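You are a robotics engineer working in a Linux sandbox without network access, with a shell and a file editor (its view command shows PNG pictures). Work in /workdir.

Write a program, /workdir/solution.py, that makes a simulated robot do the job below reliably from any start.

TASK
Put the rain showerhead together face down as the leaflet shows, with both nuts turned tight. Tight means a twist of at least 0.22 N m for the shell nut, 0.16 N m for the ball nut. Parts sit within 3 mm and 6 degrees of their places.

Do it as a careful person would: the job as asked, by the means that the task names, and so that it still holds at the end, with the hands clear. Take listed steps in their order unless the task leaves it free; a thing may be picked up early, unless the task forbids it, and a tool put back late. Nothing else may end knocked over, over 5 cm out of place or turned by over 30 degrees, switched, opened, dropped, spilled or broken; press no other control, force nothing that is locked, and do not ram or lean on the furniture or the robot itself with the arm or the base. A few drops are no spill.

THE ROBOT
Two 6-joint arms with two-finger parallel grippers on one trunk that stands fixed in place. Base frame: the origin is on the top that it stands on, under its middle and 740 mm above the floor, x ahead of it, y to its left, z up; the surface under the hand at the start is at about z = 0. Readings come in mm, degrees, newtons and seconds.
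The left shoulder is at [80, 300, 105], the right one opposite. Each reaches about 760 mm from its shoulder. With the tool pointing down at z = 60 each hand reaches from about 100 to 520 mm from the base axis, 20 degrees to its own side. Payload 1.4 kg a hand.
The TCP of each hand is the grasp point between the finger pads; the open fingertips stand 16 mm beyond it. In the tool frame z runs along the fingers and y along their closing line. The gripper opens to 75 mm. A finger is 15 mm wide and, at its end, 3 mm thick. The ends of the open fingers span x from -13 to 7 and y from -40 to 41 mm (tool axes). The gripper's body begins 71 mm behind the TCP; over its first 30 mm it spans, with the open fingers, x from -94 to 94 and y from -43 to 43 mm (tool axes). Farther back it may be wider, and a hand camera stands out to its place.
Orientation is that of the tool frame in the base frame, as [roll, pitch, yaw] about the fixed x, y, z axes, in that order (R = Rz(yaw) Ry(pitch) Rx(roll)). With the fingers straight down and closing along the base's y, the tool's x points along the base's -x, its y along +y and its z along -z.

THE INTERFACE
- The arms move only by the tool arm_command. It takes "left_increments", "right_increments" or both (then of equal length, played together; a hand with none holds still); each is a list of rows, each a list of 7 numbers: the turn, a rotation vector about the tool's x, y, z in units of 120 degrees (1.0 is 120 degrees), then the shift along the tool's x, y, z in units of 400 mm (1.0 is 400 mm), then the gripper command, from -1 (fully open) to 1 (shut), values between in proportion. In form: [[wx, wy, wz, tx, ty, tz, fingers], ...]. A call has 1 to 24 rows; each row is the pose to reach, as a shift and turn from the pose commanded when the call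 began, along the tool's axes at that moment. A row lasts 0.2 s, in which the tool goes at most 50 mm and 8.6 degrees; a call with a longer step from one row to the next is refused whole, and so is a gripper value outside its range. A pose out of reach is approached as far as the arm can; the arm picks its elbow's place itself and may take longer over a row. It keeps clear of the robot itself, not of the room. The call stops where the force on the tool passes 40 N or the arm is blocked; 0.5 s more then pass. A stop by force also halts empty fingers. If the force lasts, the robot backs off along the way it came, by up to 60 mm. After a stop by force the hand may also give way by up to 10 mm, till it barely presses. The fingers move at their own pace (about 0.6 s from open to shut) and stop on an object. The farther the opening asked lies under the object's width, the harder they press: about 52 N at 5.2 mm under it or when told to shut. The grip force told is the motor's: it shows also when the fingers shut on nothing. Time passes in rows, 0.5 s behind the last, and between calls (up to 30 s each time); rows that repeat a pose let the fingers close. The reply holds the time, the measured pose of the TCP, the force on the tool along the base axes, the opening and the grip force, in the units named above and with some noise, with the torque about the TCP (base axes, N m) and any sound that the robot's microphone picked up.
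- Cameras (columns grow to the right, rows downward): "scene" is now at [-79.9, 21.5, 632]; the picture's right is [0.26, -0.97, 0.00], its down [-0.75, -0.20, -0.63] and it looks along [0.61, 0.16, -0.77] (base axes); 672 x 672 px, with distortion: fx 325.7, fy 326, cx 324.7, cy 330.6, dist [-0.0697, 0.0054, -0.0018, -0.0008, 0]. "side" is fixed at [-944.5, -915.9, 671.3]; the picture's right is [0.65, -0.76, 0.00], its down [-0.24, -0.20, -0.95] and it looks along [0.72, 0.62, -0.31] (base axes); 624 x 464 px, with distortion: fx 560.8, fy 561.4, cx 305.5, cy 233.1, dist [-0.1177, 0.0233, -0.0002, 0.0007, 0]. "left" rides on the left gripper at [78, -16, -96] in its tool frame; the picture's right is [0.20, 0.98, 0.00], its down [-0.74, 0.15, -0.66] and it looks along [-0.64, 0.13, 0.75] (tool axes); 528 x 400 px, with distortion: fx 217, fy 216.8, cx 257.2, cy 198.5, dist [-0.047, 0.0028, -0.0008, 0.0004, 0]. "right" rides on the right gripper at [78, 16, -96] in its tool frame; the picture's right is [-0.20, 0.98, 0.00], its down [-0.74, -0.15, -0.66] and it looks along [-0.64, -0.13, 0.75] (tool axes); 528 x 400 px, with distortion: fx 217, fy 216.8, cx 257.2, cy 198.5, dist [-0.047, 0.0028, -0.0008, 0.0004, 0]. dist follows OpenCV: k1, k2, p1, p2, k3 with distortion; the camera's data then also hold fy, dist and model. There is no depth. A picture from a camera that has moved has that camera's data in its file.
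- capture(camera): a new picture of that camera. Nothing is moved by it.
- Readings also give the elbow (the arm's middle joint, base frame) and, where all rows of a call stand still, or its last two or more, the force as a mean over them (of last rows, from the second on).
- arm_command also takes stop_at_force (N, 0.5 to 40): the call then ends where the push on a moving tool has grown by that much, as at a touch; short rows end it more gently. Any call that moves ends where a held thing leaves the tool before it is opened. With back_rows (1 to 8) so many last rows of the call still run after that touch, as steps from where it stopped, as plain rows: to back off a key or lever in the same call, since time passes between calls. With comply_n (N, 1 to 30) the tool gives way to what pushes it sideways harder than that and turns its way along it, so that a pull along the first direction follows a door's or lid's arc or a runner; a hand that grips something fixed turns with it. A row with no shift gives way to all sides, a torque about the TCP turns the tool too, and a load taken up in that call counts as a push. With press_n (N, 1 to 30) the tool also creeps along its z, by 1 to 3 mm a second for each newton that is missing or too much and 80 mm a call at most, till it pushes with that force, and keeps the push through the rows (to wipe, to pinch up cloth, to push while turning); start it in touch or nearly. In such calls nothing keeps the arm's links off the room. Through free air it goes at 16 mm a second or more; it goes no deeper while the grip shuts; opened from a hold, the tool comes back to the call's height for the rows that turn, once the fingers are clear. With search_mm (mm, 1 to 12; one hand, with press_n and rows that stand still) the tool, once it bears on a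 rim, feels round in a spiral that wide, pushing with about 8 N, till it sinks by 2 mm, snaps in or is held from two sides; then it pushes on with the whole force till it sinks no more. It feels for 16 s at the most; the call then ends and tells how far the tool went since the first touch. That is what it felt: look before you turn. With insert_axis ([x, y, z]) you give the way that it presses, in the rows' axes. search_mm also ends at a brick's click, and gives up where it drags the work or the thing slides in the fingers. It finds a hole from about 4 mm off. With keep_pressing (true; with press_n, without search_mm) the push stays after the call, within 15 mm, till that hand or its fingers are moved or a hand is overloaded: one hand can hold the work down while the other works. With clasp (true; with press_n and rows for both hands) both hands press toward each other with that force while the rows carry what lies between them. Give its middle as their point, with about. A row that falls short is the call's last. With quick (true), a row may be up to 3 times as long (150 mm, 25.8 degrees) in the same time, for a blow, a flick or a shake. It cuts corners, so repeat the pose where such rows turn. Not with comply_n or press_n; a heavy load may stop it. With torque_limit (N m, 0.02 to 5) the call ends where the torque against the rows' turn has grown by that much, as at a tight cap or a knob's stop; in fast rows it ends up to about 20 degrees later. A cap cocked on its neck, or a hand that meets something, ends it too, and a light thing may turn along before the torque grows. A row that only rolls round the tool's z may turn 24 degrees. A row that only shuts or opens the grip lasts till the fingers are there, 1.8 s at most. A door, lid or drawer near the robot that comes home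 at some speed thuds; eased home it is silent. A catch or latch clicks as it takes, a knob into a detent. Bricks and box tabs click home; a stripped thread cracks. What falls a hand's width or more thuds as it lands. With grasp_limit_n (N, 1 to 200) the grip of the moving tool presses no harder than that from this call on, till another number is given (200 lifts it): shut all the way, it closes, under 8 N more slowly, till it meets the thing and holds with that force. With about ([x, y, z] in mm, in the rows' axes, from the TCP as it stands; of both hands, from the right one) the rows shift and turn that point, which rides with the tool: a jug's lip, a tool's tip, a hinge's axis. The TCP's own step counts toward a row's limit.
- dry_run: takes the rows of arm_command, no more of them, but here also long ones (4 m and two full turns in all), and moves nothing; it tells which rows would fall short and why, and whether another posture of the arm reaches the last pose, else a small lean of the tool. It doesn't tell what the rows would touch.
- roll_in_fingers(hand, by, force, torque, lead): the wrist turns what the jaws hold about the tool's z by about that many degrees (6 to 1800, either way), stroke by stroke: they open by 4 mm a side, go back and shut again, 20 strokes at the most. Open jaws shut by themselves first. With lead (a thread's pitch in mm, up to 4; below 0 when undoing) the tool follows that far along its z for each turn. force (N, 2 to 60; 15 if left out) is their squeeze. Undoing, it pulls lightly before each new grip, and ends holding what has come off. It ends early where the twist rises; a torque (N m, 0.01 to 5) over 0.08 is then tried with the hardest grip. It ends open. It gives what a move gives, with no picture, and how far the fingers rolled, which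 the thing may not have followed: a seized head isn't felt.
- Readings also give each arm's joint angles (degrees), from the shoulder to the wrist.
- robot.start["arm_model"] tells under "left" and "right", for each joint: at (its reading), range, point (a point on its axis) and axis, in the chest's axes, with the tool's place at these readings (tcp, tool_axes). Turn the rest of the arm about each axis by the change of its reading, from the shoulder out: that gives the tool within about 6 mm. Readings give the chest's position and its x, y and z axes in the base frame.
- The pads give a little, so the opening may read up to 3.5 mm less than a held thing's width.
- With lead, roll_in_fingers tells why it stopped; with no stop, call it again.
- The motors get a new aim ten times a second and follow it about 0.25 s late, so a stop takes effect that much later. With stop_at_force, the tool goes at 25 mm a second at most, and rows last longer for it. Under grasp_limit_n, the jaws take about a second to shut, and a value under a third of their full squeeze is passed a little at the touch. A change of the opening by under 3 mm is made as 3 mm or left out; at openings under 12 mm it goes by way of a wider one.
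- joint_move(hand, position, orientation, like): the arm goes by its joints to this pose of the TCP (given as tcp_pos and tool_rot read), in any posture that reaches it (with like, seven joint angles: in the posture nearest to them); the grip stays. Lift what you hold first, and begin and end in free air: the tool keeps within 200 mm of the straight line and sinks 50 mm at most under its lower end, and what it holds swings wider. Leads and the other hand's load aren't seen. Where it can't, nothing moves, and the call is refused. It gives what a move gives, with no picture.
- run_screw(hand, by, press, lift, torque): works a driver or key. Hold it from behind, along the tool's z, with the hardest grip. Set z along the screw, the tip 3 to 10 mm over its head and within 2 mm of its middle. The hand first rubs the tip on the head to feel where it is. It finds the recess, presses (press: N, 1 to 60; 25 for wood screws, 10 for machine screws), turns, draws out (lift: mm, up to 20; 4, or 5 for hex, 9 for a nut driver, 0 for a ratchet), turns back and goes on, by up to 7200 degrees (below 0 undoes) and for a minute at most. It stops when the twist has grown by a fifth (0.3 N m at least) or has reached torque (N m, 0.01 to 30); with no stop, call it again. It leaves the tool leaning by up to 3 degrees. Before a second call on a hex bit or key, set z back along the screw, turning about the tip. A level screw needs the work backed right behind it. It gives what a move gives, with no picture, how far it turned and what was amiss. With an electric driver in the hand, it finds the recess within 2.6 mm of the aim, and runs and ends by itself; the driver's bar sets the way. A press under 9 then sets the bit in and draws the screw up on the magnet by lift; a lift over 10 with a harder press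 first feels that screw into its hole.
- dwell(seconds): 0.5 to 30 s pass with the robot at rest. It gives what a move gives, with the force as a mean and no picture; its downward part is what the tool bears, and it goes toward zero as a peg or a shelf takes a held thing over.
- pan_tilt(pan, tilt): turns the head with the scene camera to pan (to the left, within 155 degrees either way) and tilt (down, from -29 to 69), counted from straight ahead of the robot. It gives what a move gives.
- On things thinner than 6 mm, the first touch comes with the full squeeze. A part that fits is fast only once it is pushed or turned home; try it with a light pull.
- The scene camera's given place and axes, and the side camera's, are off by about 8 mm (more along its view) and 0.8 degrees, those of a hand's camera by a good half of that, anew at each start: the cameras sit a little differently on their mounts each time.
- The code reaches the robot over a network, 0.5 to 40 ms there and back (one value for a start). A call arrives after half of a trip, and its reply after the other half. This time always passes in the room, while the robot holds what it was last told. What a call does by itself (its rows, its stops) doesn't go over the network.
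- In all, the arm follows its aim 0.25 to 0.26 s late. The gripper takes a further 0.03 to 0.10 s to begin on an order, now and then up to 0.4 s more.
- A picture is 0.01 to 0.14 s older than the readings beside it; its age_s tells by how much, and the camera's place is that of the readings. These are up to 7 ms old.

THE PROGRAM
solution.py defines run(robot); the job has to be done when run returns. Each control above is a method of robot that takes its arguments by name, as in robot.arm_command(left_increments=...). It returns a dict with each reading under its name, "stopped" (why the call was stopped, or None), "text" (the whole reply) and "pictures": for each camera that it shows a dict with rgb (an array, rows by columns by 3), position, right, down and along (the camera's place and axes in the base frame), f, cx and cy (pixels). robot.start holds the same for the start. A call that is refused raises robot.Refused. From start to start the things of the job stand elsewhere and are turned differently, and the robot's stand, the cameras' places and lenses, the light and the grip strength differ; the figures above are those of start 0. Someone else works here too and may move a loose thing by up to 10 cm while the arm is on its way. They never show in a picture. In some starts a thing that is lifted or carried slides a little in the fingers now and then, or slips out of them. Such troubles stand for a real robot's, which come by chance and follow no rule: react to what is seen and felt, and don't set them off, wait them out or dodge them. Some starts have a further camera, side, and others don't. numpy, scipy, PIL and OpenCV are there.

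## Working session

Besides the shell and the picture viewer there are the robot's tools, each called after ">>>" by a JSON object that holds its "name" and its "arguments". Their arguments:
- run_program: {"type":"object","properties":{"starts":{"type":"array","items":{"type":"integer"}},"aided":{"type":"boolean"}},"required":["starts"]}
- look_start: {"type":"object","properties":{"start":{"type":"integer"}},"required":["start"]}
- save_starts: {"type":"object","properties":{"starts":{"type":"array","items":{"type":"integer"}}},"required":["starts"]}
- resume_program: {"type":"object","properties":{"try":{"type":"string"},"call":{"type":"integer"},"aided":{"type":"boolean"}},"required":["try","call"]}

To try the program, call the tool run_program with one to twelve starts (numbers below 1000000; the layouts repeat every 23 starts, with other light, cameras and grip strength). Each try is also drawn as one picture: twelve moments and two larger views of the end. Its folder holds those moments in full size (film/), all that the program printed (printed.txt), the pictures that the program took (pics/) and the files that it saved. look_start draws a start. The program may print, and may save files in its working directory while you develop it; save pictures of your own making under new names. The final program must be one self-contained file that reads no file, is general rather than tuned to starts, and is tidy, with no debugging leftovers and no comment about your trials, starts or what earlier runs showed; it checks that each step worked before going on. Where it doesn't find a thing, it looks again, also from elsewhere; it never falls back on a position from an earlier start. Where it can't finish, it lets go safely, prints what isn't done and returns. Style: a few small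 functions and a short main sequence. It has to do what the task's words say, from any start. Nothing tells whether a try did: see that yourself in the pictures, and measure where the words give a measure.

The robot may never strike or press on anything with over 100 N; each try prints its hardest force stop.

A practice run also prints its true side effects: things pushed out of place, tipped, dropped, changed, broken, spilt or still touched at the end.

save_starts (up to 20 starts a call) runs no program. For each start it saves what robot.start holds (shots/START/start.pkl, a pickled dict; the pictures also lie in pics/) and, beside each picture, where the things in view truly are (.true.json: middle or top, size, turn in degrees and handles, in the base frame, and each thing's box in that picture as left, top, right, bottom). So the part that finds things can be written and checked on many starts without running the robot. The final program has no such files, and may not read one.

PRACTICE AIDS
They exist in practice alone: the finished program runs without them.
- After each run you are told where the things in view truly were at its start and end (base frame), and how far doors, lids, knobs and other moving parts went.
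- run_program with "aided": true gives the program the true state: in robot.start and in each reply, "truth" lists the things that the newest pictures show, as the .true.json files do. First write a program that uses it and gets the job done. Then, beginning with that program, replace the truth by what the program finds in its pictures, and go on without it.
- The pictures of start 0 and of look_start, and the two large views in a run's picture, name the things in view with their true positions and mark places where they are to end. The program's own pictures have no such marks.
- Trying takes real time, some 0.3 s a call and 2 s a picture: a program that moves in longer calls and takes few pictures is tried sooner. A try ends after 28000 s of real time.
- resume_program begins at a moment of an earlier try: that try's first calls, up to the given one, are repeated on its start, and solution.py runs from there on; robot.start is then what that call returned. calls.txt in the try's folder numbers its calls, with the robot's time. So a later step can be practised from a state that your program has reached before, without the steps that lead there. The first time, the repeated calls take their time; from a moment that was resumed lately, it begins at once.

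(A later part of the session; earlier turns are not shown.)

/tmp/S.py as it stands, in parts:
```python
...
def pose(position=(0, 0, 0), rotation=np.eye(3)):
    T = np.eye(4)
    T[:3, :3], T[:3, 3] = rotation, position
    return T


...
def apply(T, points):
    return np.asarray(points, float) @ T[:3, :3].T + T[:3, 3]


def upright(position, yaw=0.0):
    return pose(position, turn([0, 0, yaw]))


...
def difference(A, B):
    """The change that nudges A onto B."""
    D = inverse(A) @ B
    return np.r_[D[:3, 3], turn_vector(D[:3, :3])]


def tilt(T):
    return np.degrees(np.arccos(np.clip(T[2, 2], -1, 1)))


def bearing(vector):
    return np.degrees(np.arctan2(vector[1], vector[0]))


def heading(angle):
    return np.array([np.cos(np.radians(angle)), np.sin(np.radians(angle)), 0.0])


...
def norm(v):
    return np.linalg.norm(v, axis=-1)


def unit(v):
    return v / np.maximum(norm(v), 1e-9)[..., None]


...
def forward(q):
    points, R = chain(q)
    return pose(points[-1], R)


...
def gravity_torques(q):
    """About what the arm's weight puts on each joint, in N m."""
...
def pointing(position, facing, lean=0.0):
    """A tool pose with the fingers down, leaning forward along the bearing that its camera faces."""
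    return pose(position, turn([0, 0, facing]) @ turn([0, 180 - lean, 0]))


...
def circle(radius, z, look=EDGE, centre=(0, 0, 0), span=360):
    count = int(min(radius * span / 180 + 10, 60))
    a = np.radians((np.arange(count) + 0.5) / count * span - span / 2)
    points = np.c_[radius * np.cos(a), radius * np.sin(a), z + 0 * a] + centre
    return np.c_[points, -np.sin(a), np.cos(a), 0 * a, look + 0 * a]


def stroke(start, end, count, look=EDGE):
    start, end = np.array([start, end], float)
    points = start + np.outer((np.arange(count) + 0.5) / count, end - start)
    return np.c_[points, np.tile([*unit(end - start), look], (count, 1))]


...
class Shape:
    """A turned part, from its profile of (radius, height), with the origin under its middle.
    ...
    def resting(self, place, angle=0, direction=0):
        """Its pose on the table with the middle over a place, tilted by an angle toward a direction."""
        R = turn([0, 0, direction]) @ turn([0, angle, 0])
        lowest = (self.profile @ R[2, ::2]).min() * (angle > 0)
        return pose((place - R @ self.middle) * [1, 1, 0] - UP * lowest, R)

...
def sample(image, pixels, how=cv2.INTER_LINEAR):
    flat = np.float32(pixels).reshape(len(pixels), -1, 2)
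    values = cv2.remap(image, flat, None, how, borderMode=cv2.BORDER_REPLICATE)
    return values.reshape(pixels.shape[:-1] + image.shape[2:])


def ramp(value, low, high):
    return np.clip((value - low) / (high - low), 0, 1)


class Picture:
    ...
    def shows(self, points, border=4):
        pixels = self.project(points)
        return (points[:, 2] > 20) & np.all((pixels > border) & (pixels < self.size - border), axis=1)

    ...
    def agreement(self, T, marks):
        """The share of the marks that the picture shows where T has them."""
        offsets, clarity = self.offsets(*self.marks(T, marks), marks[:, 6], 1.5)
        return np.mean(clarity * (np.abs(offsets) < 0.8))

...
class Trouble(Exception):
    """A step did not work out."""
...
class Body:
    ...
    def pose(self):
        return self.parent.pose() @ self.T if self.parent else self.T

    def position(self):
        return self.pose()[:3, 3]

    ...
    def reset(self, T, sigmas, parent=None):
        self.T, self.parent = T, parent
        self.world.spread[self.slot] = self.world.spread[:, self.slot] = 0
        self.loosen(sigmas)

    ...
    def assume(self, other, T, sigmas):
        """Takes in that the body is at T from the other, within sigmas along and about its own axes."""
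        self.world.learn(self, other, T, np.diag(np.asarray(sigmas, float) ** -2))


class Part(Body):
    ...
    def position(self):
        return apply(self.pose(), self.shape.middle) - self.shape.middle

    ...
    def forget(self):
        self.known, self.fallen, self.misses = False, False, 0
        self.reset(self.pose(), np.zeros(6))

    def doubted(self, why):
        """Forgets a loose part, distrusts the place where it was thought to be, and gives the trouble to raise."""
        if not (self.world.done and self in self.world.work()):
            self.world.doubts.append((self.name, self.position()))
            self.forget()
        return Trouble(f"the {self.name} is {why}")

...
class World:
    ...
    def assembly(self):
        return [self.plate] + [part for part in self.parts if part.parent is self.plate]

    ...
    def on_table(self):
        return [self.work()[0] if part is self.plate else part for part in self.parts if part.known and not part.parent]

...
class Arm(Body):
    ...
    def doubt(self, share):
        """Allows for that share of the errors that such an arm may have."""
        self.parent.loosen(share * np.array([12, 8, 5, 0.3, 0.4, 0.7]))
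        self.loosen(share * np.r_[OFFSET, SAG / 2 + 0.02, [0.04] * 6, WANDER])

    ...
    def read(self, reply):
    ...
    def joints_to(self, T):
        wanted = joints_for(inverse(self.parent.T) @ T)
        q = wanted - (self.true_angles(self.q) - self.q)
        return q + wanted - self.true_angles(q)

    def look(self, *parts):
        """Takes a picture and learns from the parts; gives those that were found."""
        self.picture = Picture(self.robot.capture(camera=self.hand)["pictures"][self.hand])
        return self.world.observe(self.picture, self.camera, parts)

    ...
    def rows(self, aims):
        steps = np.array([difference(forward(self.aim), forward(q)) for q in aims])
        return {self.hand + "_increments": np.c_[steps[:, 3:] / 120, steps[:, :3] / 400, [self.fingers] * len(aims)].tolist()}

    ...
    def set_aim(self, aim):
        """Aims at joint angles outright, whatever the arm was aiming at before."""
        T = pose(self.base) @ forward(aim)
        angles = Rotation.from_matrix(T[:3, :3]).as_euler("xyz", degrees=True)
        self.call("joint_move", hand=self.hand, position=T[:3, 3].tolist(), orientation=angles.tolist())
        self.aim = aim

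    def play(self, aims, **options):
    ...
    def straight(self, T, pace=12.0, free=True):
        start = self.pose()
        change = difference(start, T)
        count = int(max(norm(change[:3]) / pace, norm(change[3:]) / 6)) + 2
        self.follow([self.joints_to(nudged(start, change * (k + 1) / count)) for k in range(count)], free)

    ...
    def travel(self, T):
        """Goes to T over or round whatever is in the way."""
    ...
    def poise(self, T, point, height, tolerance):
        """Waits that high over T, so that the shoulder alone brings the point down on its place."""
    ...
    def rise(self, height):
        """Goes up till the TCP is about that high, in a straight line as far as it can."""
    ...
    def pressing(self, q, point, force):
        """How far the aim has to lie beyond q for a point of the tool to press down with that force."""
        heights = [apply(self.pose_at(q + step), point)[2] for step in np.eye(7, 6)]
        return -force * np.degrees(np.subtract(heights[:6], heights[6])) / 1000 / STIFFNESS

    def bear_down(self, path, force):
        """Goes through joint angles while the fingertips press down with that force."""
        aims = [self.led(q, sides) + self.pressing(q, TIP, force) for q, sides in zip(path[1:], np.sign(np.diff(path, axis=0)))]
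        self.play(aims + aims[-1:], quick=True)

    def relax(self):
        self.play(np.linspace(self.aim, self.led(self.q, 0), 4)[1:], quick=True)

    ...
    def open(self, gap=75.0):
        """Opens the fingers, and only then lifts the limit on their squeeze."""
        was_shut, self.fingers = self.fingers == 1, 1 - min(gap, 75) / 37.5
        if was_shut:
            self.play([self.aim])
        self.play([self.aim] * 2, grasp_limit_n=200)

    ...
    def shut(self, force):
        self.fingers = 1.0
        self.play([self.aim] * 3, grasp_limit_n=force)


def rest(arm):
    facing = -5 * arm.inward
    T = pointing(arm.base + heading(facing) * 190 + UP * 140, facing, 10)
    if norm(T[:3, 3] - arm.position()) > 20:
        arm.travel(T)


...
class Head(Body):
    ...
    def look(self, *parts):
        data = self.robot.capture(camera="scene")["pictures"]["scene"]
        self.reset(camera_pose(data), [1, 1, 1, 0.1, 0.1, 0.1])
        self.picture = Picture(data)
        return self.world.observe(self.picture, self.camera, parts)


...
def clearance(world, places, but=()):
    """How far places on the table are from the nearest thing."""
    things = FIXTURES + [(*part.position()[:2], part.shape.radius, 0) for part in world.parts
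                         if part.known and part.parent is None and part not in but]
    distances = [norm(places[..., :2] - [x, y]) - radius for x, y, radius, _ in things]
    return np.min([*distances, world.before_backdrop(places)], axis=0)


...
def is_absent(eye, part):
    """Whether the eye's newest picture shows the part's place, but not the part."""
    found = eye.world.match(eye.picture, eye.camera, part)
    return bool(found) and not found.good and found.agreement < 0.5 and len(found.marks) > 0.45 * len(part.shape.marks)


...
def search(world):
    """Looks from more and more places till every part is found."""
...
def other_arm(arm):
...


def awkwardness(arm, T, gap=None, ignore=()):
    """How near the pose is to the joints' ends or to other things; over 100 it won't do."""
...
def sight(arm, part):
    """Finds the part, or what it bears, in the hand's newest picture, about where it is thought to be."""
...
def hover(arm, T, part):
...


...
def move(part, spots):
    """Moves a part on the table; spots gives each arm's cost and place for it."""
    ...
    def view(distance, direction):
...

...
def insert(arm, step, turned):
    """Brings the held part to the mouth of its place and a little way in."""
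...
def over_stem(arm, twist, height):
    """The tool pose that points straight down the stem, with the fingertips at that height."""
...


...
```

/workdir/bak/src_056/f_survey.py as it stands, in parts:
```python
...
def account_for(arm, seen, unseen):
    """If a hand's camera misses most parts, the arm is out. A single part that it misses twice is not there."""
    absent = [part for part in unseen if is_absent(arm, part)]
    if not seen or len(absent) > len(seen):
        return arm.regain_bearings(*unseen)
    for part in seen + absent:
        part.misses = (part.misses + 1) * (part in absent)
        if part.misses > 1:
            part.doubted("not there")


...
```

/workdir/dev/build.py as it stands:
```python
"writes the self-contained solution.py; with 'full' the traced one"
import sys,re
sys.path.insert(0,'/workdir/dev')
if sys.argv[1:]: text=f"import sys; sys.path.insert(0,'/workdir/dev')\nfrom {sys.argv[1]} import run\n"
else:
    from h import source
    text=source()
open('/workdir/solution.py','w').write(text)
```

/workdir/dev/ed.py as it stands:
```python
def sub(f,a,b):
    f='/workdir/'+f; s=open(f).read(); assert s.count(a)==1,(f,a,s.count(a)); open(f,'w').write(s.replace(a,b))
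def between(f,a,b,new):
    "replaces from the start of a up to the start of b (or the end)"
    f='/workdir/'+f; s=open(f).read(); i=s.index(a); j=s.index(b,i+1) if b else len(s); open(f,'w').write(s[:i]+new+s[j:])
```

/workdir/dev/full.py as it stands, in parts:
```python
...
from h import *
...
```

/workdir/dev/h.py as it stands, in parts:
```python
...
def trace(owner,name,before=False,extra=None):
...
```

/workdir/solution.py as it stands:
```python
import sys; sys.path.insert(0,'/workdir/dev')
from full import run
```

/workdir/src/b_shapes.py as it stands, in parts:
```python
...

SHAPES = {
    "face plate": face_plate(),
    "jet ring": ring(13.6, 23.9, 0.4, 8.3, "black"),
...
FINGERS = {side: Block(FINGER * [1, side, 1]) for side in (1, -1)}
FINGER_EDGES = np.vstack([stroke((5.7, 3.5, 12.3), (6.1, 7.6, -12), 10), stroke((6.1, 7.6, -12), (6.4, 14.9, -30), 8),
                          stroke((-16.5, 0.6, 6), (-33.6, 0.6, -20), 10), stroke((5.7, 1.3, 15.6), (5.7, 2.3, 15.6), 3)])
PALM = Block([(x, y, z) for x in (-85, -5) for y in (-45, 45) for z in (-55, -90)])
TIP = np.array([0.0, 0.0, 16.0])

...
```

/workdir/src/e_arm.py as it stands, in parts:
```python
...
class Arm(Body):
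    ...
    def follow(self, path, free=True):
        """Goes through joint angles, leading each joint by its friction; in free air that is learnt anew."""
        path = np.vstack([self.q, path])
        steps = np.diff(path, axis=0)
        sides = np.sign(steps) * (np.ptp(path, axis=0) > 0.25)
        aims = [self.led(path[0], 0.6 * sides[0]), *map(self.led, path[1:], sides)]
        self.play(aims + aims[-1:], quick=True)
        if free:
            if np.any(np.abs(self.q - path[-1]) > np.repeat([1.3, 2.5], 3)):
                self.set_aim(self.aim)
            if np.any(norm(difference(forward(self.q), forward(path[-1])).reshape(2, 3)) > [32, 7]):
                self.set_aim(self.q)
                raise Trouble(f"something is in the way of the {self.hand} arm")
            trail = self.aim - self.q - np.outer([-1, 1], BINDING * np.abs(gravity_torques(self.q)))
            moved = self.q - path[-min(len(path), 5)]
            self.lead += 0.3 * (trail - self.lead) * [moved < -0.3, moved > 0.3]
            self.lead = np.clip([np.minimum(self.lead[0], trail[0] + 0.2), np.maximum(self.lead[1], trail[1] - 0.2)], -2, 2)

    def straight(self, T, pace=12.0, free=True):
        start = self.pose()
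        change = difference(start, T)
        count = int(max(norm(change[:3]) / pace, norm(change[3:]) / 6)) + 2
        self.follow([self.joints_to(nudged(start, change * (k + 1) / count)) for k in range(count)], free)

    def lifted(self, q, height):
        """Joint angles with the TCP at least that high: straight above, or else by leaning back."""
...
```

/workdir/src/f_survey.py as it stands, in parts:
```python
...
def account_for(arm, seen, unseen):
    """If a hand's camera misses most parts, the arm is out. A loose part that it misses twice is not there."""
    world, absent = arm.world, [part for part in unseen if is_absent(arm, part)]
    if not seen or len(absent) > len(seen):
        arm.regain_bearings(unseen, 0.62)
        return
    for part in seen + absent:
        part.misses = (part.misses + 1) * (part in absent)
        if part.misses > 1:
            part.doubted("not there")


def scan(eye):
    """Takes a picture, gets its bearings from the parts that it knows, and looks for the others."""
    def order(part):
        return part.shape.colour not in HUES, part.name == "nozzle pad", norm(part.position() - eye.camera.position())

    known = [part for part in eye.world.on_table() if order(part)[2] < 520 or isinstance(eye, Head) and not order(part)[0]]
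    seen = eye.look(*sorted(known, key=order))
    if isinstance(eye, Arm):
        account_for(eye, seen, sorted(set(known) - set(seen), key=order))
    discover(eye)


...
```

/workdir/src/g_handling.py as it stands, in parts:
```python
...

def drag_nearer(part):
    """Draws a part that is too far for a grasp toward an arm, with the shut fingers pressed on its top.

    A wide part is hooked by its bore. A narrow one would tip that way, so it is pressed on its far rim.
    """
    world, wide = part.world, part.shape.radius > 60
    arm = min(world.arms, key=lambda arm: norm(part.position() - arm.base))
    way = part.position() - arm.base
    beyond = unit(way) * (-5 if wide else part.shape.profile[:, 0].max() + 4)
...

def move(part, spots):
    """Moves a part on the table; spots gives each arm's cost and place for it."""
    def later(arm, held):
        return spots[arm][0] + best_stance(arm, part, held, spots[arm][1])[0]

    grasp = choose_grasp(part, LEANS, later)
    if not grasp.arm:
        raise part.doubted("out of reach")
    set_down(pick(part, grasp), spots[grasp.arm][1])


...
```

```bash
cd /workdir; cat src/c_vision.py; python dev/build.py; python - <<'E'
import ast,re,collections
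s=open('/workdir/solution.py').read(); t=ast.parse(s)
names=collections.Counter(re.findall(r'[A-Za-z_]\w*',s))
for n in ast.walk(t):
    if isinstance(n,(ast.FunctionDef,ast.ClassDef)) and names[n.name]<2: print('unused def',n.name)
    if isinstance(n,ast.Name) and isinstance(n.ctx,ast.Store) and names[n.id]<2: print('unused name',n.id,n.lineno)
    if isinstance(n,ast.Attribute) and isinstance(n.ctx,ast.Store) and names[n.attr]<2: print('unused attr',n.attr)
    if isinstance(n,ast.FunctionDef):
        loads={x.id for x in ast.walk(n) if isinstance(x,ast.Name) and isinstance(x.ctx,ast.Load)}
        for a in n.args.args:
            if a.arg not in loads and a.arg!='self': print('unused arg',n.name,a.arg)
        for x in ast.walk(n):
            if isinstance(x,ast.Name) and isinstance(x.ctx,ast.Store) and x.id not in loads and x.id!='_': print('unused local',n.name,x.id)
        if n.end_lineno-n.lineno>30: print('long',n.name,n.end_lineno-n.lineno)
L=s.split('\n'); print(len(L),'lines; >120:',sum(len(l)>120 for l in L),'>130:',sum(len(l)>130 for l in L),max(map(len,L)))
E
```

```text
from b_shapes import *

# ---------------------------------------------------------------- pictures

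HUES = {"red": (3, 11), "orange": (21, 10), "brass": (37, 12), "yellow": (44, 12),
        "green": (122, 35), "blue": (203, 25)}


def sample(image, pixels, how=cv2.INTER_LINEAR):
    flat = np.float32(pixels).reshape(len(pixels), -1, 2)
    values = cv2.remap(image, flat, None, how, borderMode=cv2.BORDER_REPLICATE)
    return values.reshape(pixels.shape[:-1] + image.shape[2:])


def ramp(value, low, high):
    return np.clip((value - low) / (high - low), 0, 1)


class Picture:
    """A camera picture with the grey of the table made neutral, and its edge directions."""

    def __init__(self, data):
        self.focal = np.array([data["f"], data.get("fy", data["f"])])
        self.centre = np.array([data["cx"], data["cy"]])
        self.lens = np.array(data.get("dist", [0.0] * 5), float)
        rgb = np.float32(data["rgb"])
        self.size = np.array(rgb.shape[1::-1])
        some = cv2.resize(rgb, (48, 48), interpolation=cv2.INTER_AREA).reshape(-1, 3) + 1
        dark = some[some.sum(1) <= np.median(some.sum(1))]
        self.rgb = rgb / np.median(dark / dark.mean(1, keepdims=True), axis=0)
        self.level = np.median(dark.max(1))
        self.soft = cv2.GaussianBlur(self.rgb, (0, 0), 0.8)
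        dx, dy = (cv2.Sobel(self.soft, -1, *order, scale=1 / 8) for order in ((1, 0), (0, 1)))
        tensor = [cv2.transform(product, np.full((1, 3), 1 / 3)) for product in (dx * dx, dy * dy, dx * dy)]
        xx, yy, xy = (cv2.GaussianBlur(t, (0, 0), 0.7) for t in tensor)
        self.grain = max(np.sqrt(np.percentile((xx + yy)[::4, ::4], 35)), 0.3)
        self.slope = np.sqrt(xx + yy)
        self.directions = np.dstack([xx - yy, 2 * xy]) / (xx + yy + (3 * self.grain) ** 2)[..., None]

    def project(self, points):
        x, y = np.clip(points[:, :2] / np.maximum(points[:, 2:], 1), -1.8, 1.8).T
        k1, k2, p1, p2, k3 = self.lens
        s = x * x + y * y
        radial = 1 + s * (k1 + s * (k2 + s * k3)) + 2 * (p1 * y + p2 * x)
        return np.c_[x * radial + p2 * s, y * radial + p1 * s] * self.focal + self.centre

    def ray(self, pixel):
        flat = ((pixel - self.centre) / self.focal).reshape(1, 1, 2)
        return unit(np.r_[cv2.undistortPoints(flat, np.eye(3), self.lens).ravel(), 1])

    def shows(self, points, border=4):
        pixels = self.project(points)
        return (points[:, 2] > 20) & np.all((pixels > border) & (pixels < self.size - border), axis=1)

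    def marks(self, T, marks):
        """Where marks appear, and the direction across them."""
        pixels = self.project(apply(T, marks[:, :3]))
        along = unit(self.project(apply(T, marks[:, :3] + 0.1 * marks[:, 3:6])) - pixels)
        return pixels, along[:, ::-1] * [1, -1]

    def likeness(self, colour, pixels):
        """From 0 to 1: how well the picture has this colour at rows of pixels."""
        hue, saturation, value = cv2.split(cv2.cvtColor(sample(self.soft, pixels), cv2.COLOR_RGB2HSV))
        if colour == "white":
            return ramp(value / self.level, 1.6, 2.3) * ramp(saturation, 0.4, 0.25)
        if colour == "black":
            return ramp(value / self.level, 1.8, 1.3) * ramp(saturation, 0.45, 0.3)
        middle, width = HUES[colour]
        return ramp(np.abs(wrap(hue - middle)), 1.5 * width, 0.7 * width) * ramp(saturation, 0.15, 0.3)

    def offsets(self, pixels, across, looks, reach):
        """For each mark: how far across it the best match lies, and how clear that is."""
        steps = np.arange(-6.5, 6.6, 0.5)
        line = pixels[:, None] + steps[:, None] * across[:, None]
        beside = (across[:, ::-1] * [1, -1])[:, None] * 0.8
        strip = sum(sample(self.rgb, line + k * beside, cv2.INTER_CUBIC) for k in (-1, 0, 1)) / 3
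        slope = norm(ndimage.gaussian_filter1d(strip, 1.3, axis=1, order=1)) * 2 / np.sqrt(3)
        grey = strip.mean(2)
        ridge = ndimage.gaussian_filter1d(grey, 1.6, axis=1) - ndimage.gaussian_filter1d(grey, 3.5, axis=1)
        response = np.choose(looks.astype(int)[:, None], [slope, ridge, -ridge])[:, 3:-3]
        before, here, after = response[:, :-2], response[:, 1:-1], response[:, 2:]
        peaks = np.maximum(here, 0) * (here >= before) * (here > after)
        best = np.arange(len(pixels)), (peaks * np.exp(-(steps[4:-4] / reach) ** 2)).argmax(1)
        between = (after - before)[best] / np.maximum((2 * here - before - after)[best], 1e-6) / 4
        clarity = peaks[best] ** 2 / (peaks[best] ** 2 + (4 * self.grain) ** 2)
        return steps[4:-4][best[1]] + np.clip(between, -0.25, 0.25), clarity

    def agreement(self, T, marks):
        """The share of the marks that the picture shows where T has them."""
        offsets, clarity = self.offsets(*self.marks(T, marks), marks[:, 6], 1.5)
        return np.mean(clarity * (np.abs(offsets) < 0.8))

    def slide(self, T, marks, spread, colour=None, surface=()):
        """T moved across the picture, within its spread, to where the marks match best; and their score."""
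        middle = marks[:, :3].mean(0, keepdims=True)
        centre = apply(T, middle)
        pixel = self.project(centre)[0]
        moves = np.array([self.project(apply(nudged(T, d), middle))[0] - pixel for d in np.eye(6)])
        spread = moves.T @ spread @ moves + np.eye(2)
        wide, high = np.minimum(3.5 * np.sqrt(np.diag(spread)), 45).astype(int)
        shifts = np.mgrid[-wide:wide + 1, -high:high + 1].reshape(2, -1).T
        distance = np.sum(shifts @ np.linalg.inv(spread) * shifts, axis=1)
        keep = (distance < 13) & ((shifts.sum(1) % 2 == 0) | (len(shifts) < 600))
        shifts, distance = shifts[keep], distance[keep]
        lines = marks[marks[:, 6] != DARK_LINE]
        pixels, across = self.marks(T, lines[::len(lines) // 120 + 1] if len(lines) else marks)
        x, y = across.T
        found = sample(self.directions, pixels[:, None] + shifts)
        score = np.einsum("msk,mk->s", found, np.c_[x * x - y * y, 2 * x * y]) / len(pixels)
        if colour and len(surface):
            score += 0.6 * (self.likeness(colour, self.project(apply(T, surface))[:, None] + shifts).mean(0) - 1)
        best = np.argmax(score - 0.012 * distance)
        return pose(self.ray(pixel + shifts[best]) * norm(centre) - centre[0]) @ T, score[best]

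    def refine(self, T, marks, expected, spread):
        """Fits T to the marks' matches. Gives it with what they tell of it, and the share that agrees."""
        prior = np.linalg.inv(spread + np.diag([0.3] * 3 + [0.1] * 3))
        for reach in (3.0, 2.5, 2.0, 1.5, 1.5, None):
            pixels, across = self.marks(T, marks)
            offsets, clarity = self.offsets(pixels, across, marks[:, 6], reach or 1.5)
            shifted = [self.project(apply(T, marks[:, :3] + axis)) - pixels for axis in np.eye(3) * 0.1]
            pull = np.einsum("amk,mk->ma", shifted, across) * 10
            slopes = np.c_[pull, np.radians(np.cross(marks[:, :3], pull))]
            weights = clarity / (1 + (offsets / (0.33 * (reach or 1.5))) ** 2)
            weighted = slopes.T * weights / (0.3 ** 2 * (1 + weights.sum() / 20))
            information, tug = weighted @ slopes, weighted @ offsets
            if reach:
                T = nudged(T, np.linalg.solve(information + prior, tug + prior @ difference(T, expected)))
        change = difference(expected, T)
        return SimpleNamespace(T=T, information=information, tug=tug, marks=marks, surprise=change @ prior @ change,
                               agreement=np.mean(clarity * (np.abs(offsets) < 0.8)))
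unused local account_for world
long drag_nearer 38
unused def run
2118 lines; >120: 33 >130: 6 146
```

```bash
cd /workdir/dev; python - <<'E'
import glob,re
for f in sorted(glob.glob('/workdir/runs/063*/trace.txt')):
    out=[]
    for blk in open(f).read().split('>screw')[1:]:
        w=re.findall(r'wring .* (\d+) = (-?[\d.]+) \[1\] Mz (-?[\d.]+).*z \[([\d.]+).* y(-?\d+) t.* y(-?\d+)',blk)
        out.append(f"n{len(w)} F{w[-1][0]} free max {max(float(x[1]) for x in w[:-4]):.2f} Mz {min(abs(float(x[2])) for x in w[:-4]):.2f} | last "+' '.join(f'{x[1]}/{x[2]}' for x in w[-3:]))
    print(f[18:26],' || '.join(out))
E
grep -h "TEXT" ../runs/063*/trace.txt | grep -v "out of reach\|left the tool" | cut -c10-90 | sed 's/[0-9.]\+/N/g' | sed 's/^ *//' | sort | uniq -c | sort -rn | head; awk 'length>128 {print FILENAME":"FNR": "$0}' ../src/*.py
```

```text
start130 n23 F12 free max -0.01 Mz 0.07 | last -0.06/0.11 0.39/0.64 0.37/0.61 || n18 F12 free max -0.01 Mz 0.06 | last 0.07/0.27 0.41/0.61 0.42/0.65
../src/d_world.py:213:             T = max((found.T @ upright(0, yaw) for yaw in np.arange(-30, 30, 1.2)), key=lambda T: picture.agreement(T, shape.marks))
../src/e_arm.py:135:                 posts += [(x, y, radius + 60, 500) for (x, y, _), radius in zip(apply(other.pose(), theirs[:, :3]), theirs[:, 3])]
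../src/f_survey.py:73:     others = [each for each in part.world.parts if each.shape.radius < part.shape.radius - 30 or each.shape.slab and not part.shape.slab]
../src/f_survey.py:209:     bright = cv2.morphologyEx(np.uint8(ndimage.binary_fill_holes(bright)), cv2.MORPH_OPEN, cv2.getStructuringElement(cv2.MORPH_ELLIPSE, (11, 11)))
../src/g_handling.py:205:         if found and found.good and found.agreement > max(needed, to_beat) and found.surprise < 10 and len(found.marks) > 4 * slack:
../src/g_handling.py:274:     costs = np.maximum(ample - room, 0) + 1000 * (room < 12) + 2 * np.maximum(outside, 0) + unhandy + norm(places - part.position()) / 60
../src/g_handling.py:295:         return max(awkwardness(arm, pose(shift) @ touching(lean, roll), 0, [part]) for shift in shifts) + lean / 2 + 2 * scraping
../src/h_assembly.py:173:     return part.known and beside < 3.5 and tilt(part.pose()) < 15 and above < step.mouth - step.seat - (step.name != "stem seal")
../src/h_assembly.py:369:     if norm(plate.position() - WORK_SPOT) > (55 if world.done else 30) and not any("nut" in part.name for part in world.assembly()):Traceback (most recent call last):
  File "<stdin>", line 6, in <module>
IndexError: list index out of range
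```

```bash
cd /workdir/dev; cat > torq.py <<'E'
import glob,re,sys
for f in sorted(glob.glob(f'/workdir/runs/{sys.argv[1]}*/trace.txt')):
    out=[]
    for blk in open(f).read().split('>screw')[1:]:
        w=re.findall(r'wring .* (\d+) = (-?[\d.]+) \[\d\] Mz (-?[\d.]+)',blk)
        out.append(f"n{len(w)} F{w[-1][0]} free {max(float(x[1]) for x in w[:-4]):.2f} Mz {sorted(abs(float(x[2])) for x in w[:-4])[len(w)//2-2]:.2f} | "+' '.join(f'{x[1]}/{x[2]}' for x in w[-3:]))
    print(f[18:26],' || '.join(out))
E
python torq.py 063
```

```text
start130 n23 F12 free -0.01 Mz 0.10 | -0.06/0.11 0.39/0.64 0.37/0.61 || n18 F12 free -0.01 Mz 0.08 | 0.07/0.27 0.41/0.61 0.42/0.65
start131 n23 F12 free 0.03 Mz 0.09 | -0.06/0.08 0.44/0.67 0.48/0.65 || n18 F12 free -0.01 Mz 0.08 | 0.10/0.30 0.49/0.67 0.47/0.70
start132 n23 F12 free -0.03 Mz 0.12 | -0.08/0.17 0.34/0.65 0.30/0.57 || n18 F12 free -0.06 Mz 0.10 | 0.02/0.27 0.37/0.62 0.37/0.62
start133 n23 F12 free 0.01 Mz 0.10 | -0.10/0.07 0.37/0.60 0.42/0.64 || n18 F12 free -0.03 Mz 0.10 | 0.04/0.26 0.45/0.68 0.45/0.72
start134 n23 F12 free 0.01 Mz 0.11 | -0.08/0.11 0.38/0.61 0.40/0.68 || n18 F12 free -0.03 Mz 0.12 | 0.05/0.27 0.39/0.67 0.35/0.68
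start135 n23 F12 free 0.01 Mz 0.12 | -0.01/0.17 0.50/0.70 0.41/0.65 || n18 F12 free -0.04 Mz 0.09 | -0.02/0.20 0.42/0.64 0.41/0.63
start136 n23 F12 free 0.02 Mz 0.11 | -0.05/0.10 0.47/0.74 0.46/0.58 || n18 F12 free 0.03 Mz 0.10 | 0.06/0.13 0.49/0.63 0.50/0.70
start137 n23 F12 free 0.00 Mz 0.09 | -0.03/0.11 0.39/0.62 0.47/0.63 || n18 F12 free -0.10 Mz 0.09 | -0.00/0.27 0.40/0.67 0.39/0.68
start138 n23 F12 free -0.02 Mz 0.10 | -0.12/0.13 0.41/0.64 0.37/0.66 || n18 F12 free -0.05 Mz 0.11 | 0.05/0.25 0.43/0.67 0.38/0.67
start139 n23 F12 free -0.04 Mz 0.12 | -0.12/0.12 0.42/0.66 0.34/0.63 || n18 F12 free -0.06 Mz 0.09 | -0.03/0.21 0.39/0.59 0.39/0.66
start140 n23 F12 free 0.03 Mz 0.09 | -0.09/0.08 0.43/0.69 0.47/0.61 || n18 F12 free -0.08 Mz 0.10 | 0.03/0.25 0.41/0.62 0.38/0.73
```

```bash
cd /workdir; awk 'length>120 && length<=128 {print FILENAME":"FNR": "$0}' src/*.py | cut -c5-
```

```text
b_shapes.py:137:     return Shape(profile, marks=[circle(12.5, 75.6), circle(10.1, 75.5)], extra=face * (not covered), period=60 * (not covered))
b_shapes.py:193:     "inlet strainer": Shape([(0, 0.6), (6.3, 0.6), (6.3, 7.9), (9.5, 7.9), (9.5, 15.3), (6.0, 15.3), (0, 15.3)], "orange"),
b_shapes.py:204:                           stroke((-16.5, 0.6, 6), (-33.6, 0.6, -20), 10), stroke((5.7, 1.3, 15.6), (5.7, 2.3, 15.6), 3)])
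d_world.py:119:         return {"jet ring": max(47.4 - self.parent.gap, 0) / 78, "nozzle pad": self.parent.squeeze / 111}.get(self.name, 0.0)
e_arm.py:105:         """Looks farther afield for parts that the newest picture misses. If one shows plainly, it is the arm that is out."""
e_arm.py:158:         return {self.hand + "_increments": np.c_[steps[:, 3:] / 120, steps[:, :3] / 400, [self.fingers] * len(aims)].tolist()}
e_arm.py:206:             self.lead = np.clip([np.minimum(self.lead[0], trail[0] + 0.2), np.maximum(self.lead[1], trail[1] - 0.2)], -2, 2)
e_arm.py:233:         """The stops on the way to the goal, to swing round at that height: drawn in, or in the posture of either end."""
e_arm.py:313:         aims = [self.led(q, sides) + self.pressing(q, TIP, force) for q, sides in zip(path[1:], np.sign(np.diff(path, axis=0)))]
e_arm.py:322:         self.play(np.linspace(self.aim, self.led(q, 0) + self.pressing(q, point, force), 6)[[1, 2, 3, 4, 5, 5]], quick=True)
f_survey.py:82:     shown = (picture.shows(points) & (norm(points) < (3 + shape.radius / 75) * picture.focal[0])).reshape(FROM_BASE.shape)
f_survey.py:93:         like = np.maximum(bright, ramp(sample(picture.slope, pixels) / level, 0.04, 0.1)) * cv2.erode(grey, np.ones((3, 3)))
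f_survey.py:133:     part.reset(part.shape.resting(apply(seen, part.shape.middle), round(tilt(T)), bearing(seen[:3, 1]) - 90), np.zeros(6))
f_survey.py:180:     known = [part for part in eye.world.on_table() if order(part)[2] < 520 or isinstance(eye, Head) and not order(part)[0]]
g_handling.py:104:     """Looks from two sides at how a part lies, and again if in doubt. If it was laid down, its axis points about that way."""
g_handling.py:241:         T = part.shape.resting(place, angle, bearing(arm.base - place) + direction) @ upright(0, spin - bearing(held[1]))
g_handling.py:259:         part.assume(None, part.shape.resting(part.position(), 0, bearing(part.T[:3, 0])), [ANY, ANY, 0.1, 0.05, 0.05, ANY])
g_handling.py:268:     places = np.array([arm.base + heading(swing) * reach for reach in range(200, 400, 15) for swing in range(-100, 101, 3)])
h_assembly.py:41:     """How awkward it is to bring a part, held like this, to its place. Beside the stem, hand and view have to clear it."""
h_assembly.py:48:         overlap = np.maximum(balls[:, 3] + 5 - np.maximum(norm(centres[:, :2]) - 13, centres[:, 2] - 76), 0) * bool(step.beside)
h_assembly.py:49:         costs.append(awkwardness(arm, T, 30, [part, *world.assembly()]) + 15 * overlap[:-2].max() + 2 * overlap[-2:].max())
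h_assembly.py:82:     helper.travel(min((view(*each) for each in product(range(220, 381, 20), (70, 85, 100, 115))), key=lambda each: each[0])[1])
h_assembly.py:304:     return [arm.joints_to(over_stem(arm, each, height)) for each in np.linspace(start, twist, int(abs(twist - start) / 10) + 2)]
h_assembly.py:412:             and (part.parent or part.fallen or not part.known) and norm((part.left_at - world.plate.position())[:2]) < 100]
```

```bash
cd /workdir; (python dev/fake.py 14 & python dev/fake.py 20 0.01; wait) | grep done; cp /tmp/fake/14/trace.txt /tmp/t14.txt; cp /tmp/fake/20/trace.txt /tmp/t20.txt; python - <<'E'
import sys; sys.path.insert(0,'dev')
from ed import sub,between
B,D,A,F,G,H=('src/'+n+'.py' for n in 'b_shapes d_world e_arm f_survey g_handling h_assembly'.split())
sub(B,'''    return Shape(profile, marks=[circle(12.5, 75.6), circle(10.1, 75.5)], extra=face * (not covered), period=60 * (not covered))''',
'''    stem = [circle(12.5, 75.6), circle(10.1, 75.5)]
    return Shape(profile, marks=stem) if covered else Shape(profile, marks=stem + face, period=60)''')
sub(B,'''Shape([(0, 0.6), (6.3, 0.6), (6.3, 7.9), (9.5, 7.9), (9.5, 15.3), (6.0, 15.3), (0, 15.3)], "orange"),''','inlet_strainer(),')
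sub(B,'''SHAPES = {
''','''def inlet_strainer():
    return Shape([(0, 0.6), (6.3, 0.6), (6.3, 7.9), (9.5, 7.9), (9.5, 15.3), (6.0, 15.3), (0, 15.3)], "orange")


SHAPES = {
''')
between(B,'FINGER_EDGES = ','PALM =','''FINGER_EDGES = np.vstack([
    stroke((5.7, 3.5, 12.3), (6.1, 7.6, -12), 10), stroke((6.1, 7.6, -12), (6.4, 14.9, -30), 8),
    stroke((-16.5, 0.6, 6), (-33.6, 0.6, -20), 10), stroke((5.7, 1.3, 15.6), (5.7, 2.3, 15.6), 3)])
''')
sub(D,'''        return {"jet ring": max(47.4 - self.parent.gap, 0) / 78, "nozzle pad": self.parent.squeeze / 111}.get(self.name, 0.0)''',
'''        shares = {"jet ring": max(47.4 - self.parent.gap, 0) / 78, "nozzle pad": self.parent.squeeze / 111}
        return shares.get(self.name, 0.0)''')
sub(D,'''            T = max((found.T @ upright(0, yaw) for yaw in np.arange(-30, 30, 1.2)), key=lambda T: picture.agreement(T, shape.marks))''',
'''            turns = [found.T @ upright(0, yaw) for yaw in np.arange(-30, 30, 1.2)]
            T = max(turns, key=lambda T: picture.agreement(T, shape.marks))''')
sub(A,'''"""Looks farther afield for parts that the newest picture misses. If one shows plainly, it is the arm that is out."""''',
'''"""Looks farther afield for parts that the newest picture misses. If one shows plainly, the arm is out."""''')
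sub(A,'''                posts += [(x, y, radius + 60, 500) for (x, y, _), radius in zip(apply(other.pose(), theirs[:, :3]), theirs[:, 3])]''',
'''                places = apply(other.pose(), theirs[:, :3])
                posts += [(x, y, radius + 60, 500) for (x, y, _), radius in zip(places, theirs[:, 3])]''')
sub(A,'''        return {self.hand + "_increments": np.c_[steps[:, 3:] / 120, steps[:, :3] / 400, [self.fingers] * len(aims)].tolist()}''',
'''        rows = np.c_[steps[:, 3:] / 120, steps[:, :3] / 400, [self.fingers] * len(aims)]
        return {self.hand + "_increments": rows.tolist()}''')
between(A,'''        if free:
            if np.any(np.abs(self.q - path[-1])''','    def straight(','''        if free:
            self.check_arrival(path[-1])
            self.learn_friction(self.q - path[-min(len(path), 5)])

    def check_arrival(self, goal):
        if np.any(np.abs(self.q - goal) > np.repeat([1.3, 2.5], 3)):
            self.set_aim(self.aim)
        if np.any(norm(difference(forward(self.q), forward(goal)).reshape(2, 3)) > [32, 7]):
            self.set_aim(self.q)
            raise Trouble(f"something is in the way of the {self.hand} arm")

    def learn_friction(self, moved):
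        """Takes in how far the joints, which last moved that much, trail their aim."""
        trail = self.aim - self.q - np.outer([-1, 1], BINDING * np.abs(gravity_torques(self.q)))
        back, forth = self.lead + 0.3 * (trail - self.lead) * [moved < -0.3, moved > 0.3]
        self.lead = np.clip([np.minimum(back, trail[0] + 0.2), np.maximum(forth, trail[1] - 0.2)], -2, 2)

''')
sub(A,'''"""The stops on the way to the goal, to swing round at that height: drawn in, or in the posture of either end."""''',
'''"""The stops on the way to the goal, to swing round at that height: drawn in, or in either end's posture."""''')
sub(A,'''        aims = [self.led(q, sides) + self.pressing(q, TIP, force) for q, sides in zip(path[1:], np.sign(np.diff(path, axis=0)))]''',
'''        aims = [self.led(q, np.sign(q - before)) + self.pressing(q, TIP, force) for before, q in zip(path, path[1:])]''')
sub(A,'''        self.play(np.linspace(self.aim, self.led(q, 0) + self.pressing(q, point, force), 6)[[1, 2, 3, 4, 5, 5]], quick=True)''',
'''        aims = list(np.linspace(self.aim, self.led(q, 0) + self.pressing(q, point, force), 6))
        self.play(aims[1:] + aims[-1:], quick=True)''')
sub(F,'''    others = [each for each in part.world.parts if each.shape.radius < part.shape.radius - 30 or each.shape.slab and not part.shape.slab]''',
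'''    others = [each for each in part.world.parts
              if each.shape.radius < part.shape.radius - 30 or each.shape.slab and not part.shape.slab]''')
sub(F,'''    shown = (picture.shows(points) & (norm(points) < (3 + shape.radius / 75) * picture.focal[0])).reshape(FROM_BASE.shape)''',
'''    near_enough = norm(points) < (3 + shape.radius / 75) * picture.focal[0]
    shown = (picture.shows(points) & near_enough).reshape(FROM_BASE.shape)''')
sub(F,'''        like = np.maximum(bright, ramp(sample(picture.slope, pixels) / level, 0.04, 0.1)) * cv2.erode(grey, np.ones((3, 3)))''',
'''        edges = ramp(sample(picture.slope, pixels) / level, 0.04, 0.1)
        like = np.maximum(bright, edges) * cv2.erode(grey, np.ones((3, 3)))''')
sub(F,'''    part.reset(part.shape.resting(apply(seen, part.shape.middle), round(tilt(T)), bearing(seen[:3, 1]) - 90), np.zeros(6))''',
'''    resting = part.shape.resting(apply(seen, part.shape.middle), round(tilt(T)), bearing(seen[:3, 1]) - 90)
    part.reset(resting, np.zeros(6))''')
sub(F,'''    world, absent = arm.world, [part for part in unseen if is_absent(arm, part)]''','''    absent = [part for part in unseen if is_absent(arm, part)]''')
between(F,'''    def order(part):''','    if isinstance(eye, Arm):','''    def distance(part):
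        return norm(part.position() - eye.camera.position())

    def order(part):
        return part.shape.colour not in HUES, part.name == "nozzle pad", distance(part)

    known = [part for part in eye.world.on_table()
             if distance(part) < 520 or isinstance(eye, Head) and part.shape.colour in HUES]
    seen = eye.look(*sorted(known, key=order))
''')
sub(F,'''    bright = cv2.morphologyEx(np.uint8(ndimage.binary_fill_holes(bright)), cv2.MORPH_OPEN, cv2.getStructuringElement(cv2.MORPH_ELLIPSE, (11, 11)))''',
'''    brush = cv2.getStructuringElement(cv2.MORPH_ELLIPSE, (11, 11))
    bright = cv2.morphologyEx(np.uint8(ndimage.binary_fill_holes(bright)), cv2.MORPH_OPEN, brush)''')
sub(G,'''"""Looks from two sides at how a part lies, and again if in doubt. If it was laid down, its axis points about that way."""''',
'''"""Looks from two sides at how a part lies, and again if in doubt. Its axis likely points the way it was laid."""''')
sub(G,'''        if found and found.good and found.agreement > max(needed, to_beat) and found.surprise < 10 and len(found.marks) > 4 * slack:''',
'''        sound = found and found.good and found.surprise < 10 and len(found.marks) > 4 * slack
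        if sound and found.agreement > max(needed, to_beat):''')
sub(G,'''        T = part.shape.resting(place, angle, bearing(arm.base - place) + direction) @ upright(0, spin - bearing(held[1]))''',
'''        resting = part.shape.resting(place, angle, bearing(arm.base - place) + direction)
        T = resting @ upright(0, spin - bearing(held[1]))''')
sub(G,'''        part.assume(None, part.shape.resting(part.position(), 0, bearing(part.T[:3, 0])), [ANY, ANY, 0.1, 0.05, 0.05, ANY])''',
'''        standing = part.shape.resting(part.position(), 0, bearing(part.T[:3, 0]))
        part.assume(None, standing, [ANY, ANY, 0.1, 0.05, 0.05, ANY])''')
sub(G,'''    places = np.array([arm.base + heading(swing) * reach for reach in range(200, 400, 15) for swing in range(-100, 101, 3)])''',
'''    places = arm.base + [heading(swing) * reach for reach in range(200, 400, 15) for swing in range(-100, 101, 3)]''')
sub(G,'''    costs = np.maximum(ample - room, 0) + 1000 * (room < 12) + 2 * np.maximum(outside, 0) + unhandy + norm(places - part.position()) / 60''',
'''    cramped = np.maximum(ample - room, 0) + 1000 * (room < 12)
    costs = cramped + 2 * np.maximum(outside, 0) + unhandy + norm(places - part.position()) / 60''')
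between(G,'def drag_nearer(part):','def move(part','''def hooking(part, way, lean, roll):
    """The tool pose in which the shut fingers, reaching out that way, bear on a part.

    A wide part is hooked by its bore. A narrow one would tip that way, so it is pressed on its far rim.
    """
    depth, beyond = (3, -5) if part.shape.radius > 60 else (0, part.shape.profile[:, 0].max() + 4)
    top = apply(part.pose(), UP * (part.shape.height - depth)) + unit(way) * beyond
    return pointing(top, bearing(way), lean) @ upright(0, roll) @ pose(-TIP)


def plan_drag(arm, part):
    """The way, lean and roll with which an arm best hooks a part, and the pull."""
    def cost(lean, roll, pull):
        T, shifts = hooking(part, way, lean, roll), np.outer([0, 0.25, 0.5, 0.75, 1], pull)
        scraping = max(part.shape.radius + 15 - clearance(part.world, part.position() + shifts[1:], [part]).min(), 0)
        return max(awkwardness(arm, pose(shift) @ T, 0, [part]) for shift in shifts) + lean / 2 + 2 * scraping

    way, leans = part.position() - arm.base, range(45, 80 if part.shape.radius > 60 else 70, 5)
    pulls = [heading(bearing(way) + aside) * -np.clip(norm(way) - 625, 60, 160) for aside in (0, 12, -12, 25, -25)]
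    best = min(product(leans, (-90, 90), pulls), key=lambda each: cost(*each))
    if cost(*best) > 500:
        raise part.doubted("out of reach")
    return way, *best


def drag_nearer(part):
    """Draws a part that is too far for a grasp toward an arm, with the shut fingers pressed on its top."""
    arm = min(part.world.arms, key=lambda arm: norm(part.position() - arm.base))
    *stance, pull = plan_drag(arm, part)
    rest(other_arm(arm))
    rest(arm)
    arm.shut(20)
    hover(arm, hooking(part, *stance), part)
    arm.look()
    sight(arm, part)
    T = hooking(part, *stance)
    arm.poise(T, TIP, 10, 2)
    arm.dip(T, TIP, beyond=1)
    arm.bear_down([arm.q, *[arm.joints_to(pose(pull * share) @ T) for share in np.linspace(0, 1, 20) ** 1.5]], 4)
    arm.relax()
    arm.rise(part.shape.height + 45)
    rest(arm)
    part.forget()
    part.upset |= bool(part.shape.radius < 60)
    search(part.world)


''')
sub(H,'''"""How awkward it is to bring a part, held like this, to its place. Beside the stem, hand and view have to clear it."""''',
'''"""How awkward it is to bring a part, held like this, to its place. Beside the stem, hand and view must clear it."""''')
sub(H,'''        overlap = np.maximum(balls[:, 3] + 5 - np.maximum(norm(centres[:, :2]) - 13, centres[:, 2] - 76), 0) * bool(step.beside)
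        costs.append(awkwardness(arm, T, 30, [part, *world.assembly()]) + 15 * overlap[:-2].max() + 2 * overlap[-2:].max())''',
'''        from_stem = np.maximum(norm(centres[:, :2]) - 13, centres[:, 2] - 76) if step.beside else ANY
        overlap = np.maximum(balls[:, 3] + 5 - from_stem, 0)
        cost = awkwardness(arm, T, 30, [part, *world.assembly()])
        costs.append(cost + 15 * overlap[:-2].max() + 2 * overlap[-2:].max())''')
sub(H,'''    helper.travel(min((view(*each) for each in product(range(220, 381, 20), (70, 85, 100, 115))), key=lambda each: each[0])[1])''',
'''    views = [view(distance, direction) for distance in range(220, 381, 20) for direction in (70, 85, 100, 115)]
    helper.travel(min(views, key=lambda each: each[0])[1])''')
sub(H,'''    return part.known and beside < 3.5 and tilt(part.pose()) < 15 and above < step.mouth - step.seat - (step.name != "stem seal")''',
'''    under_mouth = above < step.mouth - step.seat - (step.name != "stem seal")
    return part.known and beside < 3.5 and tilt(part.pose()) < 15 and under_mouth''')
sub(H,'''    return [arm.joints_to(over_stem(arm, each, height)) for each in np.linspace(start, twist, int(abs(twist - start) / 10) + 2)]''',
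'''    twists = np.linspace(start, twist, int(abs(twist - start) / 10) + 2)
    return [arm.joints_to(over_stem(arm, each, height)) for each in twists]''')
sub(H,'''    if norm(plate.position() - WORK_SPOT) > (55 if world.done else 30) and not any("nut" in part.name for part in world.assembly()):''',
'''    stem_is_free = not any("nut" in part.name for part in world.assembly())
    if stem_is_free and norm(plate.position() - WORK_SPOT) > (55 if world.done else 30):''')
sub(H,'''
            and (part.parent or part.fallen or not part.known) and norm(''','''
            and (part.parent or part.fallen or not part.known)
            and norm(''')
E
awk 'length>120 {print FILENAME":"FNR": "$0}' src/*.py; (python dev/fake.py 14 & python dev/fake.py 20 0.01; wait) | grep -A6 done | grep -v "fell\|laid\|not in"; diff /tmp/t14.txt /tmp/fake/14/trace.txt | head -8;  diff /tmp/t20.txt /tmp/fake/20/trace.txt | head -8; grep -c drag_nearer /tmp/t14.txt
```

```text
14 done 16  921  768 TIME real 33.44 cpu 33.19
20 done 16 1072  941 TIME real 38.85 cpu 39.09
14 done 16  921  768 TIME real 31.61 cpu 31.53
--
20 done 16 1072  941 TIME real 37.46 cpu 37.35
1045c1045
<  921  768 TIME real 33.44 cpu 33.19
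---
>  921  768 TIME real 31.61 cpu 31.53
1253c1253
< 1072  941 TIME real 38.85 cpu 39.09
---
> 1072  941 TIME real 37.46 cpu 37.35
1
```

```bash
cd /workdir; python dev/build.py; cp -r src bak/src_064; python -c "import ast;ast.parse(open('solution.py').read())"; grep -n "import\|open(\|truth\|print(" solution.py | grep -v "arm.open\|def open"; free -m | head -2
```

```text
2:from collections import namedtuple
3:from contextlib import suppress
4:from itertools import product
5:from types import SimpleNamespace
7:import cv2
8:import numpy as np
9:from scipy import ndimage
10:from scipy.linalg import block_diag
11:from scipy.spatial import ConvexHull
12:from scipy.spatial.transform import Rotation
2147:            print(f"{step.name}: {trouble}")
2157:            print("Not fitted:", ", ".join(step.name for step in STEPS[index:]))
2160:        print("The hands are not clear.")
               total        used        free      shared  buff/cache   available
Mem:            3984         428        3381          13         477        3556
```

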